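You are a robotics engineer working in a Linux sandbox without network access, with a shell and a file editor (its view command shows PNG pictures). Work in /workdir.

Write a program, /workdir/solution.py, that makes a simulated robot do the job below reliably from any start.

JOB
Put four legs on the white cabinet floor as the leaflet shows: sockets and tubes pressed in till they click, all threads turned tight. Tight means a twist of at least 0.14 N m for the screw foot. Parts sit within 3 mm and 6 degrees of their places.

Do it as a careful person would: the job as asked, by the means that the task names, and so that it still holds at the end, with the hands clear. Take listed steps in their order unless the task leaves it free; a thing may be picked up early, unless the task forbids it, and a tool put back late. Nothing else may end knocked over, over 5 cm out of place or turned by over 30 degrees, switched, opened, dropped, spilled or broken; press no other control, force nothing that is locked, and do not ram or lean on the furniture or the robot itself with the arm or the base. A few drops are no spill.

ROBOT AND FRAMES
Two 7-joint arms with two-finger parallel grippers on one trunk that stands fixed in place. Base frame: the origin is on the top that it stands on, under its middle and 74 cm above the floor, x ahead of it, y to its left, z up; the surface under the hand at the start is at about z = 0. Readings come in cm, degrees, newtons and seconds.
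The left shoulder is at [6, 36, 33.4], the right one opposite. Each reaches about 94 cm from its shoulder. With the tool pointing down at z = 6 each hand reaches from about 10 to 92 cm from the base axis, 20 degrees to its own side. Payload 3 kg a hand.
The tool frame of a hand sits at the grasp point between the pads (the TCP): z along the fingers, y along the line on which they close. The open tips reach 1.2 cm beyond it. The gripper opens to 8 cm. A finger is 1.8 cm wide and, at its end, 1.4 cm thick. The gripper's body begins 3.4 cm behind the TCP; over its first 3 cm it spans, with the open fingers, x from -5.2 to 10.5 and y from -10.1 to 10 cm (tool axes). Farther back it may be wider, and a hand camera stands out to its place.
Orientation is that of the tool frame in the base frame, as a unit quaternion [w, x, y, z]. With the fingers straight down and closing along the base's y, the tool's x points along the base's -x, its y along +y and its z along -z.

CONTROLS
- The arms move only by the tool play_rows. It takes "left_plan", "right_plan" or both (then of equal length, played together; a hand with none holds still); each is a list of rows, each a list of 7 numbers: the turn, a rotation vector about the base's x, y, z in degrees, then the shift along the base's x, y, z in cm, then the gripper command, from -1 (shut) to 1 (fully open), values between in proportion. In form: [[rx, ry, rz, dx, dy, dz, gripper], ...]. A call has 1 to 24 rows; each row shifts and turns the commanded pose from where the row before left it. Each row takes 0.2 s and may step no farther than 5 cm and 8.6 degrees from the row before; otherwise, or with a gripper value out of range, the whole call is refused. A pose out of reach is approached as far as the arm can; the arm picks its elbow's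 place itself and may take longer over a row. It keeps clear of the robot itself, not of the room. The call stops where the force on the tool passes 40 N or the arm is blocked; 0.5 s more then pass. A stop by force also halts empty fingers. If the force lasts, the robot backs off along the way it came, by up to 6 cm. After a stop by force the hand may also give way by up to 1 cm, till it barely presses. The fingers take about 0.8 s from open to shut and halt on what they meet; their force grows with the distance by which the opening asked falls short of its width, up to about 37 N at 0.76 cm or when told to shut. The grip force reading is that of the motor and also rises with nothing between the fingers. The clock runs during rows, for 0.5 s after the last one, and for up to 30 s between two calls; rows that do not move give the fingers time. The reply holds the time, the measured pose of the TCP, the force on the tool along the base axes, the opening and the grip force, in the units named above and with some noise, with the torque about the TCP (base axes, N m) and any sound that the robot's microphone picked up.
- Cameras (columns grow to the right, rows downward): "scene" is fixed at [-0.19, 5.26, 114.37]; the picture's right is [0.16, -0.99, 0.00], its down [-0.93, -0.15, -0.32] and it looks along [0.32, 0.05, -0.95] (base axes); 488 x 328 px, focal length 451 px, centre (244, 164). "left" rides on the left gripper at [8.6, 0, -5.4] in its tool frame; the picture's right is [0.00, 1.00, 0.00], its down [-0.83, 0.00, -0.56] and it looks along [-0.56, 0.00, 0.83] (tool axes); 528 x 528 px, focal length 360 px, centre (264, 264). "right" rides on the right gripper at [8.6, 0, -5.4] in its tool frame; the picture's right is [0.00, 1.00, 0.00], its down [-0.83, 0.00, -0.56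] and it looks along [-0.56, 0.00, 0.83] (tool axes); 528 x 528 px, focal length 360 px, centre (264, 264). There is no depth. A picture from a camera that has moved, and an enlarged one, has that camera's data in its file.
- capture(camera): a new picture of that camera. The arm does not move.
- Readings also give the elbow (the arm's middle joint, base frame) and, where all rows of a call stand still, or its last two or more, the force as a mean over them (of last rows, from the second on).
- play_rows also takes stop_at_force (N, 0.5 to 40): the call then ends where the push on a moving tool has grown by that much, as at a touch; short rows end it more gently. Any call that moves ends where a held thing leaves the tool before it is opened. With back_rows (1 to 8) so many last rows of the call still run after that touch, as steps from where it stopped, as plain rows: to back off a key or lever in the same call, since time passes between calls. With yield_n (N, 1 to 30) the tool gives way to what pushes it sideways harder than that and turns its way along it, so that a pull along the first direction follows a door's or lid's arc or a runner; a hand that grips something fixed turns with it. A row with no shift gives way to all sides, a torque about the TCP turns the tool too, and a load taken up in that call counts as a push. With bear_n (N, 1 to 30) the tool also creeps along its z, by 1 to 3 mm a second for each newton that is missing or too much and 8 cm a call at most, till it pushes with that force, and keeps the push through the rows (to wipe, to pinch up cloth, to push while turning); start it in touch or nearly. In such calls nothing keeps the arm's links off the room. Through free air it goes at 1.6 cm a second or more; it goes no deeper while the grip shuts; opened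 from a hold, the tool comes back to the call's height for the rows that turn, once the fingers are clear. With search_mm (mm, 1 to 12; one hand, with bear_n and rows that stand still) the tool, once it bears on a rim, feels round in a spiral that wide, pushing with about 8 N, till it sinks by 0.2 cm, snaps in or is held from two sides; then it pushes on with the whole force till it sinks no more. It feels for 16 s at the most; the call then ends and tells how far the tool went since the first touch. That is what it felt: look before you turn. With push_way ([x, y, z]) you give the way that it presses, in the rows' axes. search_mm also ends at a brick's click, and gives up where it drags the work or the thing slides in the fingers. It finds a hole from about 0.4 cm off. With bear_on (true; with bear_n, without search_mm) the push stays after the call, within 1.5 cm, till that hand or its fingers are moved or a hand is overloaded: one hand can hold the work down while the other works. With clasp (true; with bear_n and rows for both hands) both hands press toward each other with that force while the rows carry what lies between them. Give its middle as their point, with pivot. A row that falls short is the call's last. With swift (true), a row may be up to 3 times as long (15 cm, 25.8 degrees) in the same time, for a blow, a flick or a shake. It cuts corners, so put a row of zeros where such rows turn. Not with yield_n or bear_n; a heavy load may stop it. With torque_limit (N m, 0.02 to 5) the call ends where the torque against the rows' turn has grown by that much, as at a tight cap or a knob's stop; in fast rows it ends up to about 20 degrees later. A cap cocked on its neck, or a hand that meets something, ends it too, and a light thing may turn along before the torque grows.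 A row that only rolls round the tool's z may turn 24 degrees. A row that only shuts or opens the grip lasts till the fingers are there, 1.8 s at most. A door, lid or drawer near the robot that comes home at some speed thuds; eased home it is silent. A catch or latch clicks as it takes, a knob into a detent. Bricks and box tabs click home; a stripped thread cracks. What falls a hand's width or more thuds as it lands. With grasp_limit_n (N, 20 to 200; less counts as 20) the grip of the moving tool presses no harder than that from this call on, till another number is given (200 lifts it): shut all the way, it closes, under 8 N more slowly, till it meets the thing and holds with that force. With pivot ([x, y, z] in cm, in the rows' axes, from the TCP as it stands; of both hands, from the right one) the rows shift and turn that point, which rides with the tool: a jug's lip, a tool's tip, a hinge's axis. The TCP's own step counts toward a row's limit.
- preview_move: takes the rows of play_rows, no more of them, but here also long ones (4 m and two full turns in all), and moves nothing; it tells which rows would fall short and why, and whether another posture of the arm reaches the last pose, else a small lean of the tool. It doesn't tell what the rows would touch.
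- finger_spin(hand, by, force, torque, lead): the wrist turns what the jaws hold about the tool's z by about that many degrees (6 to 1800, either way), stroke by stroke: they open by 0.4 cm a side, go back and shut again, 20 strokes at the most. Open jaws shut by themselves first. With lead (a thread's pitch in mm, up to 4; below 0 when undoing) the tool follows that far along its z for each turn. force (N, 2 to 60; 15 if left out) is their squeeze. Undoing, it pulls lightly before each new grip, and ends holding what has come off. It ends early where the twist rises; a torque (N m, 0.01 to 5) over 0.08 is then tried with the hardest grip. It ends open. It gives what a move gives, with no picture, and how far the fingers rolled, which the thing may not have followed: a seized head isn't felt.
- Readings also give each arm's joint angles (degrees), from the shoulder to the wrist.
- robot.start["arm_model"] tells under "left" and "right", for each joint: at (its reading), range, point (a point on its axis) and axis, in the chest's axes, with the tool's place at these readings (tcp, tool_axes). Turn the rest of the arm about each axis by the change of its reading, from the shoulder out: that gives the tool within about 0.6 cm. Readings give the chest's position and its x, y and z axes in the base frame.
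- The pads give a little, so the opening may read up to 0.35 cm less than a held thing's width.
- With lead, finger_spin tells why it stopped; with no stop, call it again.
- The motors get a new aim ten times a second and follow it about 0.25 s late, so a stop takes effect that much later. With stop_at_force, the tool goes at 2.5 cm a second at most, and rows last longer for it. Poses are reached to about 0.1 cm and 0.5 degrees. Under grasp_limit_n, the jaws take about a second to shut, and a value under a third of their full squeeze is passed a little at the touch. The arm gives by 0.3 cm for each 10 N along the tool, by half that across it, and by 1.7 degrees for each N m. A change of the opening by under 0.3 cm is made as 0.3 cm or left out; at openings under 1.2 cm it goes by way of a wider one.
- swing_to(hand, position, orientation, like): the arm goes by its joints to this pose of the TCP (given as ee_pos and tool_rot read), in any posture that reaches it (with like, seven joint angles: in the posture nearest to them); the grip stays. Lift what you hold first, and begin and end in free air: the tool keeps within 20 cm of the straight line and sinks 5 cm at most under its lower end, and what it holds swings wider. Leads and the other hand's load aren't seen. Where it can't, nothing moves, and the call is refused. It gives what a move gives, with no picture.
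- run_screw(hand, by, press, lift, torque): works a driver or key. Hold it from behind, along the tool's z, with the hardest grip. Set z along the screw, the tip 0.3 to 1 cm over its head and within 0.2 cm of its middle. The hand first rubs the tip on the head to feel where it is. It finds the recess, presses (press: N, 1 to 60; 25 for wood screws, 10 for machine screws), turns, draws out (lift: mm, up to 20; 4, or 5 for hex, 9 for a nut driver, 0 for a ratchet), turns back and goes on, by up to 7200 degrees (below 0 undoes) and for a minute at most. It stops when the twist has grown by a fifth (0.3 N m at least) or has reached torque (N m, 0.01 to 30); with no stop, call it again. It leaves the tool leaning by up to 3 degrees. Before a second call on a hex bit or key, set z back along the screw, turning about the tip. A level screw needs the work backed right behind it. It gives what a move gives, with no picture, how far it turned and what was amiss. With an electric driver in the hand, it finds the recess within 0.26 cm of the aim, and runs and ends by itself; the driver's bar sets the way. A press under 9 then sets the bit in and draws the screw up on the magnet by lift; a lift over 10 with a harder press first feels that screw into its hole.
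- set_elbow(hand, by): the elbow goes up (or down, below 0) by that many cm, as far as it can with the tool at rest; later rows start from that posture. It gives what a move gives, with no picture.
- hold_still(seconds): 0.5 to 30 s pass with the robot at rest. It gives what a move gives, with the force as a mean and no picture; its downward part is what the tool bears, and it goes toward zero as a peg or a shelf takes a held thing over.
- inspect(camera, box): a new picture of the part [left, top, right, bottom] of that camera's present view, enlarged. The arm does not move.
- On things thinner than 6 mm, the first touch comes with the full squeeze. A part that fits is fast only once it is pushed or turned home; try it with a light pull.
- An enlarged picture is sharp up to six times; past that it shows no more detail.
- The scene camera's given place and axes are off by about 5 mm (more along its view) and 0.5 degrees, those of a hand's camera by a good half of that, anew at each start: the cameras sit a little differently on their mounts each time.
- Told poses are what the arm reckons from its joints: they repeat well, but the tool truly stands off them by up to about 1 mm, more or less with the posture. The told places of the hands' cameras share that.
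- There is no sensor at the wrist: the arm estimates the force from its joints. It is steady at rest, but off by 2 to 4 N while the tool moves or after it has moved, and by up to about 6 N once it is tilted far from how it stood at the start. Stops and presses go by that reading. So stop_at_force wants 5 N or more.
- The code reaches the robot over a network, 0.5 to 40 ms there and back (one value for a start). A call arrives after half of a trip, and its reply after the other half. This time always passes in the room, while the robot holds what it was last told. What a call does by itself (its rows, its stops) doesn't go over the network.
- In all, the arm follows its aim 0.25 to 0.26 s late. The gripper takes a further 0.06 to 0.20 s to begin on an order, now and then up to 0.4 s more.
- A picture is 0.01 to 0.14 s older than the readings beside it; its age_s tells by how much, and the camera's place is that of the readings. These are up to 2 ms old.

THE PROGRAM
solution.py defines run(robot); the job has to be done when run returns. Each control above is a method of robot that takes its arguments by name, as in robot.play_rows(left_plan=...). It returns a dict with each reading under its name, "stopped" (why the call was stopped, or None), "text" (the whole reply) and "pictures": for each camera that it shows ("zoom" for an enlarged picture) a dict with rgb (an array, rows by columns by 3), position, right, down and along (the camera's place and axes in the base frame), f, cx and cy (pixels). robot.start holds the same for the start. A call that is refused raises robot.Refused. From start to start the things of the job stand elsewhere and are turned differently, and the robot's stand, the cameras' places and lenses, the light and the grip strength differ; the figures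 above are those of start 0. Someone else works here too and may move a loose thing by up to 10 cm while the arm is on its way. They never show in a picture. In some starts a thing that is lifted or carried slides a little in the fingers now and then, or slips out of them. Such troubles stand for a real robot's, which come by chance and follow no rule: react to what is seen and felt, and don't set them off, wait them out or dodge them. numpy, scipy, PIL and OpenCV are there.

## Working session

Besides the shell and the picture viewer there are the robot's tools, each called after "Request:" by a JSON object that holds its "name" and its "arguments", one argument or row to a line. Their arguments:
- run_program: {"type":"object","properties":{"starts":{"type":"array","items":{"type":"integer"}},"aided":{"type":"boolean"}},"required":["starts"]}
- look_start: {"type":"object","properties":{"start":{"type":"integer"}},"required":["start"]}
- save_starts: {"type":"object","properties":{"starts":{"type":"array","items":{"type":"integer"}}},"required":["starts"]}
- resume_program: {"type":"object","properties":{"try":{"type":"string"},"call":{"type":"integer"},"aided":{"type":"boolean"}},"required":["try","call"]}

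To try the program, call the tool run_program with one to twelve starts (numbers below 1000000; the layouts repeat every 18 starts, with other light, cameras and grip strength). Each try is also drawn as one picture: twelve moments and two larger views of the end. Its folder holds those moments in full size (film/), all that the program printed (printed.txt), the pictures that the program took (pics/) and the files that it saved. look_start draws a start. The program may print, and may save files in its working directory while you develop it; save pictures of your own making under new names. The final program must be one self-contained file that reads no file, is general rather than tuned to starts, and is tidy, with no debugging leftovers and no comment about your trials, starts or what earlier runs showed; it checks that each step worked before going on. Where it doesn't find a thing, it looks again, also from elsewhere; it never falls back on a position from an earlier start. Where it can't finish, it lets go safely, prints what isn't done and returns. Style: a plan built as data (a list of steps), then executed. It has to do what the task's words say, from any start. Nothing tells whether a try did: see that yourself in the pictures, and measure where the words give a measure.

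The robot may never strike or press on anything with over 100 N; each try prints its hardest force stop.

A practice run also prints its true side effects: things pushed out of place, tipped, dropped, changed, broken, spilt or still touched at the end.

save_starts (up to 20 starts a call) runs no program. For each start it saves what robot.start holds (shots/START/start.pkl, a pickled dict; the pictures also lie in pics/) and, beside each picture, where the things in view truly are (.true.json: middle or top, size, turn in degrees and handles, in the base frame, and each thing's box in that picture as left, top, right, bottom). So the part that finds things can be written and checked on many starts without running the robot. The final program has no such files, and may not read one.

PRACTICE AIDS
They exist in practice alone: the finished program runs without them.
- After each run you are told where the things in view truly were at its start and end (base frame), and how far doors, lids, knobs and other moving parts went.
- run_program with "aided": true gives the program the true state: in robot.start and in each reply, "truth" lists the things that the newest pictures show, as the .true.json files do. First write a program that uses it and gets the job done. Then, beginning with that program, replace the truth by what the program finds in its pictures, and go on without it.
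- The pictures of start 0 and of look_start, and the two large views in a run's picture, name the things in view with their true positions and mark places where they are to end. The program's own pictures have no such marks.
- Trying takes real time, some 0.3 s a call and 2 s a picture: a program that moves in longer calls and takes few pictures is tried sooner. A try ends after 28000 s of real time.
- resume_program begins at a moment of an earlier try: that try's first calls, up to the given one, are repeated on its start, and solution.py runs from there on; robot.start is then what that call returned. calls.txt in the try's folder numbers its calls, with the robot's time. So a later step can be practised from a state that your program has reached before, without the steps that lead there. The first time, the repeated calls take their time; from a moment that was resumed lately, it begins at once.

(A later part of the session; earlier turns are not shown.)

```bash
cd /workdir && ls -la . src dev runs && cat src/a_geometry.py
```

```text
.:
total 52
drwxr-xr-x  8 agent agent 4096 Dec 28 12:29 .
drwxr-xr-x 22 root  root  4096 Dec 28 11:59 ..
drwxr-xr-x  2 agent agent 4096 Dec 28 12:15 dev
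-rw-r--r--  1 agent agent  639 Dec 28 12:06 mont.py
drwxr-xr-x  2 agent agent 4096 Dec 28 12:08 pics
drwxr-xr-x 10 agent agent 4096 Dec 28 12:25 runs
drwxr-xr-x 31 agent agent 4096 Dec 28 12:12 shots
-rw-r--r--  1 agent agent 6077 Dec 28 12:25 solution.py
drwxr-xr-x  2 agent agent 4096 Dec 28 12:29 src
drwxr-xr-x  3 agent agent 4096 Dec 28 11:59 start0
-rw-r--r--  1 agent agent  880 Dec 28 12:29 t_kin.py
-rw-r--r--  1 agent agent  777 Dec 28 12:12 tab.py

dev:
total 20
drwxr-xr-x 2 agent agent 4096 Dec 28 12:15 .
drwxr-xr-x 8 agent agent 4096 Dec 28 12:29 ..
-rw-r--r-- 1 agent agent 2189 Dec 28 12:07 base0.py
-rw-r--r-- 1 agent agent 3387 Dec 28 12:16 kin0.py
-rw-r--r-- 1 agent agent 1725 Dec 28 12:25 pic.py

runs:
total 40
drwxr-xr-x 10 agent agent 4096 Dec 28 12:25 .
drwxr-xr-x  8 agent agent 4096 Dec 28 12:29 ..
drwxr-xr-x  3 agent agent 4096 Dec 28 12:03 002_start1
drwxr-xr-x  4 agent agent 4096 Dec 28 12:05 003_start0
drwxr-xr-x  4 agent agent 4096 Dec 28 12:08 004_start0
drwxr-xr-x  4 agent agent 4096 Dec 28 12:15 006_start2
drwxr-xr-x  4 agent agent 4096 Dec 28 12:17 007_start0
drwxr-xr-x  4 agent agent 4096 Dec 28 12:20 008_start0
drwxr-xr-x  4 agent agent 4096 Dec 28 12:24 009_start0
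drwxr-xr-x  4 agent agent 4096 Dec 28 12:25 010_start0

src:
total 28
drwxr-xr-x 2 agent agent 4096 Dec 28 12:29 .
drwxr-xr-x 8 agent agent 4096 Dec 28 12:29 ..
-rw-r--r-- 1 agent agent 6837 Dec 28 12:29 a_geometry.py
-rw-r--r-- 1 agent agent 8697 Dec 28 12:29 c_body.py
"""Put four legs (socket, tube, screw foot) on the white cabinet floor.

The hand cameras find the floor by its holes and the loose parts by their outlines. Every
grasp and every path is planned against that picture of the table, and every step is checked
by sight, sound or touch before the next one begins.

Lengths are in cm and angles in degrees. A pose is a 4 x 4 matrix in the base frame.
"""
import itertools
from dataclasses import dataclass, field

import cv2
import numpy as np
from scipy.optimize import least_squares
from scipy.spatial.transform import Rotation


class Setback(Exception):
    """A step did not work out; it may be tried again after a fresh look."""


# --------------------------------------------------------------------------------------------
# Geometry
# --------------------------------------------------------------------------------------------

X, Y, UP = np.eye(3)
TOOL_DOWN = np.diag([-1.0, 1.0, -1.0])


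def unit(vectors):
    return vectors / np.maximum(np.linalg.norm(vectors, axis=-1, keepdims=True), 1e-9)


def turn(axis, degrees):
    """Rotation matrices about a unit axis, one for each angle."""
    angle = np.radians(degrees)[..., None, None]
    cross = np.cross(np.eye(3), axis)
    return np.eye(3) + np.sin(angle) * cross + (1 - np.cos(angle)) * (cross @ cross)


def pose(position=(0, 0, 0), rotation=np.eye(3)):
    position = np.asarray(position, float)
    result = np.zeros(np.broadcast_shapes(position.shape[:-1], rotation.shape[:-2]) + (4, 4))
    result[..., :3, :3], result[..., :3, 3], result[..., 3, 3] = rotation, position, 1
    return result


def nudge(six):
    """The pose given by a shift (cm) and a rotation vector (radians)."""
    return pose(six[:3], Rotation.from_rotvec(six[3:]).as_matrix())


def shifted(poses, shift):
    return pose(poses[..., :3, 3] + shift, poses[..., :3, :3])


def place_points(poses, points):
    return points @ np.swapaxes(poses[..., :3, :3], -1, -2) + poses[..., None, :3, 3]


def difference(start, end):
    """Shift (cm) and rotation vector (degrees) that lead from one pose to another."""
    rotation = end[..., :3, :3] @ np.swapaxes(start[..., :3, :3], -1, -2)
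    return (end[..., :3, 3] - start[..., :3, 3],
            Rotation.from_matrix(rotation).as_rotvec(degrees=True))


def angle_between(a, b):
    return np.degrees(np.arccos(np.clip(np.sum(unit(a) * unit(b), axis=-1), -1, 1)))


def tilt_of(poses):
    return angle_between(poses[..., :3, 2], UP)


def frame_from(first, second):
    """The rotation whose x is the first direction and whose y lies toward the second."""
    x = unit(first)
    z = unit(np.cross(x, second))
    return np.stack(np.broadcast_arrays(x, np.cross(z, x), z), axis=-1)


def tool_rotation(yaw=0.0, pitch=0.0, roll=0.0):
    """Fingers down, then leaning; at a positive pitch the camera's side of the hand is up."""
    return turn(UP, yaw) @ turn(X, roll) @ turn(Y, pitch) @ TOOL_DOWN


class Solid:
    """A box with rounded upright edges; fully rounded, it is a cylinder."""

    def __init__(self, where, half, rounding=0.0):
        self.pose, self.half, self.rounding = where, np.asarray(half, float), rounding
        reach = np.abs(where[:3, :3]) @ self.half
        self.low, self.high = where[:3, 3] - reach, where[:3, 3] + reach

    def moved(self, by):
        return Solid(by @ self.pose, self.half, self.rounding)

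    def distance(self, points):
        x, y, z = (np.abs((points - self.pose[:3, 3]) @ self.pose[:3, :3]) - self.half).T
        x, y = x + self.rounding, y + self.rounding
        side = (np.hypot(np.maximum(x, 0), np.maximum(y, 0))
                + np.minimum(np.maximum(x, y), 0) - self.rounding)
        return (np.hypot(np.maximum(side, 0), np.maximum(z, 0))
                + np.minimum(np.maximum(side, z), 0)).T

    def outline(self, spacing):
        """Points round the cross-section and their outward normals, in the solid's frame."""
        inner = self.half[:2] - self.rounding
        count = max(2, round(self.rounding * np.pi / 2 / spacing))
        corner = (np.arange(count) + 0.5) * 90 / count
        points, normals = [], []
        for quarter, sign in enumerate(([1, 1], [-1, 1], [-1, -1], [1, -1])):
            arc = turn(UP, 90 * quarter + corner)[:, :2, 0]
            if self.rounding:
                points.append(inner * sign + self.rounding * arc)
                normals.append(arc)
            out, along = turn(UP, 90.0 * quarter)[:2, :2].T
            steps = int(np.ceil(2 * inner[1 - quarter % 2] / spacing))
            offsets = ((np.arange(steps) + 0.5) * 2 / max(steps, 1) - 1) * inner[1 - quarter % 2]
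            points.append(out * self.half[:2] + offsets[:, None] * along)
            normals.append(np.tile(out, (steps, 1)))
        return [np.pad(np.concatenate(rows), ((0, 0), (0, 1))) for rows in (points, normals)]

    def rims(self, spacing=0.5):
        """Points round both end faces: enough to span the solid."""
        ring = (self.outline(spacing)[0] if self.rounding else
                np.array([[1, 1, 0], [1, -1, 0], [-1, 1, 0], [-1, -1, 0]]) * self.half)
        return place_points(self.pose, np.concatenate([ring + UP * self.half, ring - UP * self.half]))

    def skin(self, spacing):
        """Points all over the surface of a plain box."""
        steps = [np.linspace(-1, 1, int(np.ceil(2 * h / spacing)) + 1) for h in self.half]
        grid = np.array(list(itertools.product(*steps)))
        return place_points(self.pose, grid[np.abs(grid).max(1) == 1] * self.half)


def box(xs, ys, zs, rounding=0.0):
    spans = np.array([xs, ys, zs], float)
    return Solid(pose(spans.mean(1)), np.abs(spans[:, 1] - spans[:, 0]) / 2, rounding)


def cylinder(radius, zs, x=0.0, y=0.0):
    return box((x - radius, x + radius), (y - radius, y + radius), zs, radius)


def clearance(solids, points, reach=4.0):
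    """Distance of each point from the nearest solid, counted up to the reach."""
    flat = points.reshape(-1, 3)
    gaps = np.full(len(flat), float(reach))
    x, y, z = np.ascontiguousarray(flat.T)
    low, high = flat.min(0) - reach, flat.max(0) + reach
    for solid in solids:
        if (solid.low > high).any() or (solid.high < low).any():
            continue
        (x0, y0, z0), (x1, y1, z1) = solid.low - reach, solid.high + reach
        near = np.flatnonzero((x > x0) & (x < x1) & (y > y0) & (y < y1) & (z > z0) & (z < z1))
        gaps[near] = np.minimum(gaps[near], solid.distance(flat[near]))
    return gaps.reshape(points.shape[:-1])


def ball_gaps(points, centres, radii):
    """Distance of each point from the nearest of some balls."""
    squared = (np.sum(points ** 2, -1)[..., :, None] + np.sum(centres ** 2, -1)[..., None, :]
               - 2 * points @ np.swapaxes(centres, -1, -2))
    return (np.sqrt(np.maximum(squared, 0)) - radii).min(-1)
```

```bash
cd /workdir && cat src/c_body.py && cat dev/base0.py dev/pic.py && cat t_kin.py && cat tab.py
```

```text
# --------------------------------------------------------------------------------------------
# The robot's body
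# --------------------------------------------------------------------------------------------

TABLE = box((-200, 200), (-200, 200), (-50, 0))
CAMERA_POST = [cylinder(4.8, (0, 10)), box((-16, 2), (-3, 3), (0, 60)),
               box((-16, 12), (-8, 8), (60, 130))]
CAMERA_MOUNT = pose((8.6, 0, -5.4), np.array([Y, unit(np.array([-0.827, 0, -0.562])),
                                              unit(np.array([-0.562, 0, 0.827]))]).T)
PALM = np.concatenate([
    box((-2.1, 2.1), (-10.1, 10.1), (-11, -3.4)).skin(2.3),
    box((-5.2, -2.9), (-1.7, 1.7), (-8.3, -4.5)).skin(2.0),
    box((-1.5, 1.5), (-1.2, 1.2), (-2.4, 0)).moved(CAMERA_MOUNT).skin(1.6),
    np.linspace((3, 0, -9), (8, 0, -7), 4)])
FINGERTIP = np.array([(x * (0.9 if z < 1.1 else 0.55), y, z) for x in (-1, -0.5, 0, 0.5, 1)
                      for y in (0, 0.7, 1.4) for z in (1.2, 0.85, 0.15, -0.6)])
FINGER_SHANK = np.array([(x, y, z) for x in (-1.1, 0, 1.1) for y, z in (
    (1.8, -1.4), (2.4, -2.4), (2.4, -3.3), (1.1, -1.5), (0.9, -2.4))])
PAD_MIDDLE = 0.3            # how far the pads' middle lies beyond the TCP


def finger_solids(opening):
    return [solid for side in (-1, 1) for solid in (
        box((-0.95, 0.95), side * (opening / 2 + np.array([0, 1.5])), (-0.7, 1.25)),
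        box((-1.15, 1.15), side * (opening / 2 + np.array([0.6, 2.0])), (-1.6, -0.6)),
        box((-1.2, 1.2), side * (opening / 2 + np.array([0.9, 2.6])), (-3.5, -1.6)))]


def finger_points(opening):
    """Points on both fingers in the tool frame, for one opening or for many."""
    finger = np.concatenate([FINGERTIP, FINGER_SHANK]) + np.multiply.outer(opening, Y / 2)[..., None, :]
    return np.concatenate([finger, finger * [1, -1, 1]], axis=-2)


def base_solids(shoulder):
    """The fixed foot of an arm."""
    solids = [cylinder(7.5, (0, 6)), cylinder(6.6, (6, 14)), box((-15.5, 1), (-9.6, 9.6), (0, 1.5)),
              box((-15.5, 0), (-8.4, 8.4), (0, 5)), box((-15.5, 0), (-7.2, 7.2), (0, 11))]
    return [solid.moved(pose(shoulder * [1, 1, 0])) for solid in solids]


class Chain:
    """Kinematics and bulk of one arm."""

    COLUMN, UPPER_ARM, FOREARM, WRIST = slice(0, 8), slice(8, 17), slice(17, 26), slice(26, None)

    def __init__(self, model, chest):
        self.low, self.high = np.array(model['range']).T
        self.axes, self.points = unit(np.array(model['axis'])), np.array(model['point']) + chest
        rotation = Rotation.from_matrix(np.array(model['tool_axes']).T).as_matrix()
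        self.tool = pose(np.array(model['tcp']) + chest, rotation)
        self.tool, self.points, axes = self.forward(-np.array(model['at']))
        self.axes = np.round(axes)
        self.shoulder = self.points[1]
        self.side = np.sign(self.shoulder[1])

    def forward(self, joints):
        """The tool's pose, and a point on each joint's axis with that axis."""
        rotation, shift, points, axes = np.eye(3), np.zeros(joints.shape[:-1] + (3,)), [], []
        for index, (point, axis) in enumerate(zip(self.points, self.axes)):
            points.append(rotation @ point + shift)
            rotation = rotation @ turn(axis, joints[..., index])
            axes.append(rotation @ axis)
            shift = points[-1] - rotation @ point
        return pose(shift, rotation) @ self.tool, np.stack(points, -2), np.stack(axes, -2)

    def margin(self, joints):
        return np.minimum(joints - self.low, self.high - joints)

    def postures(self, tools, step=8.0, least_margin=5.0):
        """Joint angles that reach each tool pose, and the index of the pose that each reaches.

        With the last joint given, the wrist's place fixes the elbow's angle, and the forearm
        has to stand at a right angle to the sixth axis: that leaves four closed-form answers.
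        """
        spins = np.arange(self.low[6] + least_margin + 1, self.high[6] - least_margin, step)
        which, last = (grid.ravel() for grid in np.meshgrid(np.arange(len(tools)), spins))
        hand = tools[which] @ np.linalg.inv(self.tool)
        link6 = hand[:, :3, :3] @ turn(self.axes[6], -last)
        flange = place_points(hand, self.points[6:])[:, 0]
        span = flange + link6 @ (self.points[5] - self.points[6]) - self.shoulder
        upper, lower = self.points[3] - self.shoulder, self.points[5] - self.points[3]
        cosine = ((np.sum(span ** 2, 1) - upper @ upper - lower @ lower)
                  / (2 * np.linalg.norm(upper) * np.linalg.norm(lower)))
        elbow = np.degrees(np.arccos(np.clip(cosine, -1, 1))) + angle_between(upper, lower)
        bend = turn(self.axes[3], elbow)
        rest_span, rest_forearm = upper + bend @ lower, bend @ UP
        sixth = link6 @ self.axes[5]
        frame = frame_from(span, sixth)
        along = np.sum(unit(rest_span) * rest_forearm, 1)
        across = -along * np.sum(sixth * frame[..., 0], 1) / np.sum(sixth * frame[..., 1], 1)
        aside = 1 - along ** 2 - across ** 2
        found = []
        for sign, lean in itertools.product((1, -1), repeat=2):
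            local = np.stack([along, across, sign * np.sqrt(np.maximum(aside, 0))], 1)
            forearm = np.einsum('nij,nj->ni', frame, local)
            arm = frame_from(span, forearm) @ np.swapaxes(frame_from(rest_span, rest_forearm), 1, 2)
            wrist = np.swapaxes(arm @ bend, 1, 2) @ link6
            joints = np.degrees(np.stack([
                np.arctan2(lean * arm[:, 1, 2], lean * arm[:, 0, 2]),
                lean * np.arccos(np.clip(arm[:, 2, 2], -1, 1)),
                np.arctan2(lean * arm[:, 2, 1], -lean * arm[:, 2, 0]), np.zeros(len(arm)),
                np.arctan2(-wrist[:, 0, 1], wrist[:, 1, 1]),
                np.arctan2(-wrist[:, 2, 0], wrist[:, 2, 2]), np.zeros(len(arm))], 1)) * self.axes.sum(1)
            joints[:, 3], joints[:, 6] = elbow, last
            good = (np.abs(cosine) < 1) & (aside > 0) & (self.margin(joints).min(1) > least_margin)
            found.append((joints[good], which[good]))
        return [np.concatenate(column) for column in zip(*found)]

    def jacobian(self, joints):
        tool, points, axes = self.forward(joints)
        levers = np.cross(axes, tool[..., None, :3, 3] - points) / 40
        return tool, np.swapaxes(np.concatenate([levers, axes], -1), -1, -2)

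    def follow(self, joints, goals, steps=6):
        """The postures that straight rows lead through, and how far they end from the goals."""
        start = self.forward(joints)[0]
        shift, rotation = difference(start, goals)
        path = []
        for share in np.minimum(np.arange(1, steps + 2) / steps, 1):
            turned = Rotation.from_rotvec(share * rotation, degrees=True).as_matrix()
            tool, jacobian = self.jacobian(joints)
            to_go = difference(tool, pose(start[:, :3, 3] + share * shift, turned @ start[:, :3, :3]))
            error = np.concatenate([to_go[0] / 40, np.radians(to_go[1])], 1)[..., None]
            flipped = np.swapaxes(jacobian, 1, 2)
            change = flipped @ np.linalg.solve(jacobian @ flipped + 1e-4 * np.eye(6), error)
            joints = joints + np.degrees(change[..., 0])
            path.append(joints)
        return np.stack(path, 1), np.linalg.norm(difference(self.forward(joints)[0], goals)[0], axis=1)

    def balls(self, joints):
        """The tool's pose, and centres and radii of balls that cover the links."""
        tool, points, axes = self.forward(joints)
        shoulder, upper_end, elbow, wrist = (points[..., i, :] for i in (1, 2, 3, 5))
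        forearm = axes[..., 4, :] * self.axes[4, 2]
        plate = -self.side * axes[..., 5, :] * self.axes[5, 1]
        tcp, sideways, ahead = (tool[..., :3, i] for i in (3, 1, 2))
        links = [
            (shoulder - 18 * UP, shoulder - 5 * UP, 5.8, 4),
            (shoulder - 7 * axes[..., 1, :], shoulder + 7 * axes[..., 1, :], 6.2, 4),
            (0.8 * shoulder + 0.2 * upper_end, 0.25 * shoulder + 0.75 * upper_end, 6.3, 5),
            (elbow - 5.5 * axes[..., 3, :], elbow + 5.5 * axes[..., 3, :], 6.2, 4),
            (wrist - 33 * forearm, wrist - 22 * forearm, 6.2, 3),
            (wrist - 19 * forearm + 3 * plate, wrist - 4 * forearm + 8 * plate, 5.0, 6),
            (wrist - plate, wrist + 7.5 * plate, 5.6, 3),
            (tcp - 24.5 * ahead, tcp - 13 * ahead, 4.9, 4),
            (tcp - 12.5 * ahead - 7.5 * sideways, tcp - 12.5 * ahead + 7.5 * sideways, 2.4, 6)]
        centres = np.concatenate([np.linspace(a, b, count, axis=-2) for a, b, _, count in links], -2)
        return tool, centres, np.repeat([link[2] for link in links], [link[3] for link in links])

import numpy as np, pickle, time, os, sys
from scipy.spatial.transform import Rotation as Rot
DOWN=np.array([[-1.,0,0],[0,1,0],[0,0,-1]])
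def rv(v): return Rot.from_rotvec(np.radians(v)).as_matrix()
def down(yaw=0,pitch=0): return rv([0,0,yaw])@rv([0,pitch,0])@DOWN
class Arm:
    def __init__(s,robot,side):
        s.robot=robot; s.side=side; s.read(robot.start); s.g=1.0
    def read(s,r):
        s.r=r
        s.p=np.array(r[s.side+'_ee_pos']); q=r[s.side+'_tool_rot']
        s.R=Rot.from_quat([q[1],q[2],q[3],q[0]]).as_matrix()
        s.F=np.array(r[s.side+'_ft_force']); s.T=np.array(r[s.side+'_wrist_torque']); s.w=r[s.side+'_opening']
    def play(s,rows,**k):
        r=s.robot.play_rows(**{s.side+'_plan':[list(map(float,x)) for x in rows]},**k)
        s.read(r)
        if r['stopped']: print('stopped',r['stopped'])
        return r
    def go(s,p=None,R=None,g=None,step=4.5,ang=8,**k):
        p=s.p if p is None else np.array(p,float); R=s.R if R is None else R
        if g is not None: s.g=g
        d=p-s.p; w=np.degrees(Rot.from_matrix(R@s.R.T).as_rotvec())
        n=int(max(1,np.ceil(np.linalg.norm(d)/step),np.ceil(np.linalg.norm(w)/ang)))
        rows=[list(w/n)+list(d/n)+[s.g]]*n
        while rows:
            r=s.play(rows[:24],**k); rows=rows[24:]
            if r['stopped']: break
        return r
    def show(s,tag=''):
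        print(tag,s.side,'p',s.p,'R',np.round(np.degrees(Rot.from_matrix(s.R@DOWN.T).as_rotvec()),2),'F',s.F,'T',s.T,'w',s.w,'gf',s.r[s.side+'_grasp_force'],'q',s.r[s.side+'_joint angles'],'t',s.r['time'])
    def cap(s): return s.robot.capture(camera=s.side)['pictures'][s.side]
    def zoom(s,P,rad):
        c=s.p+s.R@[8.6,0,-5.4]; v=s.R.T@(np.array(P)-c)
        z=v@[-.56,0,.83]; u=264+360.3*v[1]/z; w=264+360.3*(v@[-.83,0,-.56])/z; h=max(360.3*rad/z,44)
        u=np.clip(u,h,528-h); w=np.clip(w,h,528-h)
        return s.robot.inspect(camera=s.side,box=[int(u-h),int(w-h),int(u+h),int(w+h)])['pictures']['zoom']
    def look(s,P,yaw,elev,dist):
        # camera axis points at P from the elevation
        R=down(yaw,elev-56)
        al=R@np.array([-.56,0,.83]); c=np.array(P)-dist*al
        return s.go(c-R@[8.6,0,-5.4],R)
import json, numpy as np, cv2
from PIL import Image
def load(path):
    d=json.load(open(path.replace('.png','.json')))
    d={k:(np.array(v) if isinstance(v,list) else v) for k,v in d.items()}
    d['rgb']=np.array(Image.open(path).convert('RGB')); return d
def proj(c,P):
    v=np.asarray(P,float)-c['position']; z=v@c['along']
    return np.stack([c['cx']+c['f']*(v@c['right'])/z,c['cy']+c['f']*(v@c['down'])/z],-1)
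def back(c,uv,z):
    uv=np.asarray(uv,float)
    d=c['along']+((uv[...,0]-c['cx'])/c['f'])[...,None]*c['right']+((uv[...,1]-c['cy'])/c['f'])[...,None]*c['down']
    return c['position']+d*((z-c['position'][2])/d[...,2])[...,None]
def ortho(c,x0,x1,y0,y1,z,res):
    X,Y=np.meshgrid(np.arange(x0,x1,res),np.arange(y0,y1,res),indexing='ij')
    uv=proj(c,np.stack([X,Y,X*0+z],-1)).astype(np.float32)-0.5
    return cv2.remap(c['rgb'],uv[...,0],uv[...,1],cv2.INTER_CUBIC)
def plane(c,O,U,V,ur,vr,res,step=1):
    u=np.arange(ur[0],ur[1],res); v=np.arange(vr[0],vr[1],res)
    P=np.array(O,float)+u[None,:,None]*np.array(U,float)+v[:,None,None]*np.array(V,float)
    uv=proj(c,P).astype(np.float32)-0.5
    o=np.ascontiguousarray(cv2.remap(c['rgb'],uv[...,0],uv[...,1],cv2.INTER_CUBIC)); g=o.copy()
    for a in np.arange(np.ceil(ur[0]/step)*step,ur[1],step):
        x=int(round((a-ur[0])/res)); cv2.line(g,(x,0),(x,len(v)),(255,0,0),1); cv2.putText(o,'%g'%a,(x+1,10),0,.35,(0,0,255)); cv2.putText(g,'%g'%a,(x+1,10),0,.35,(0,0,255))
    for a in np.arange(np.ceil(vr[0]/step)*step,vr[1],step):
        y=int(round((a-vr[0])/res)); cv2.line(g,(0,y),(len(u),y),(255,0,0),1); cv2.putText(o,'%g'%a,(0,y-1),0,.35,(0,0,255)); cv2.putText(g,'%g'%a,(0,y-1),0,.35,(0,0,255))
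    return (o*0.6+g*0.4).astype(np.uint8)
import pickle,time
exec(open('src/a_geometry.py').read()+open('src/c_body.py').read())
s=pickle.load(open('shots/0/start.pkl','rb'))
for side in ('left','right'):
    ch=Chain(s['arm_model'][side],np.array(s['chest position']))
    print(ch.axes.tolist(),np.round(ch.points,2).tolist(),np.round(ch.tool,3).tolist())
    q=np.array(s[side+'_joint angles']); print(np.round(ch.forward(q)[0],3)[:3,3])
    rng=np.random.default_rng(0); Q=rng.uniform(ch.low,ch.high,(500,7)); T=ch.forward(Q)[0]
    t=time.time(); J,w=ch.postures(T); print(len(J),len(set(w)),time.time()-t)
    d=difference(ch.forward(J)[0],T[w]); print(np.abs(d[0]).max(),np.abs(d[1]).max())
    t=time.time(); p,e=ch.follow(J[:1000],shifted(T[w[:1000]],[0,0,-8])); print(np.median(e),time.time()-t)
    print(ch.balls(J[:5])[1].shape)
print(PALM.shape,finger_points(4.).shape,finger_points(np.array([4.,5])).shape)
import json,pickle,sys
for i in map(int,sys.argv[1:]):
    seen={}
    for c in ('scene','left','right'):
        for t in json.load(open(f'shots/{i}/pics/000_{c}.true.json'))['things']:
            seen[(t['name'],tuple(t['centre']))]=t
    s=pickle.load(open(f'shots/{i}/start.pkl','rb'))
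    print('== start',i,'L',s['left_ee_pos'],'R',s['right_ee_pos'],'cam',s['pictures']['scene']['position'],s['pictures']['scene']['f'],s['pictures']['left']['f'],s['pictures']['right']['f'],s['pictures']['scene']['rgb'].shape, s['chest position'])
    for k,t in sorted(seen.items()):
        print('  ',t['name'],t['centre'],t['size'],'yaw',t['yaw'],'tilt',t['tilt'],t['foot_top_z'],{a:b for a,b in t.items() if a not in('name','centre','size','yaw','tilt','foot_top_z','box')} or '')
```

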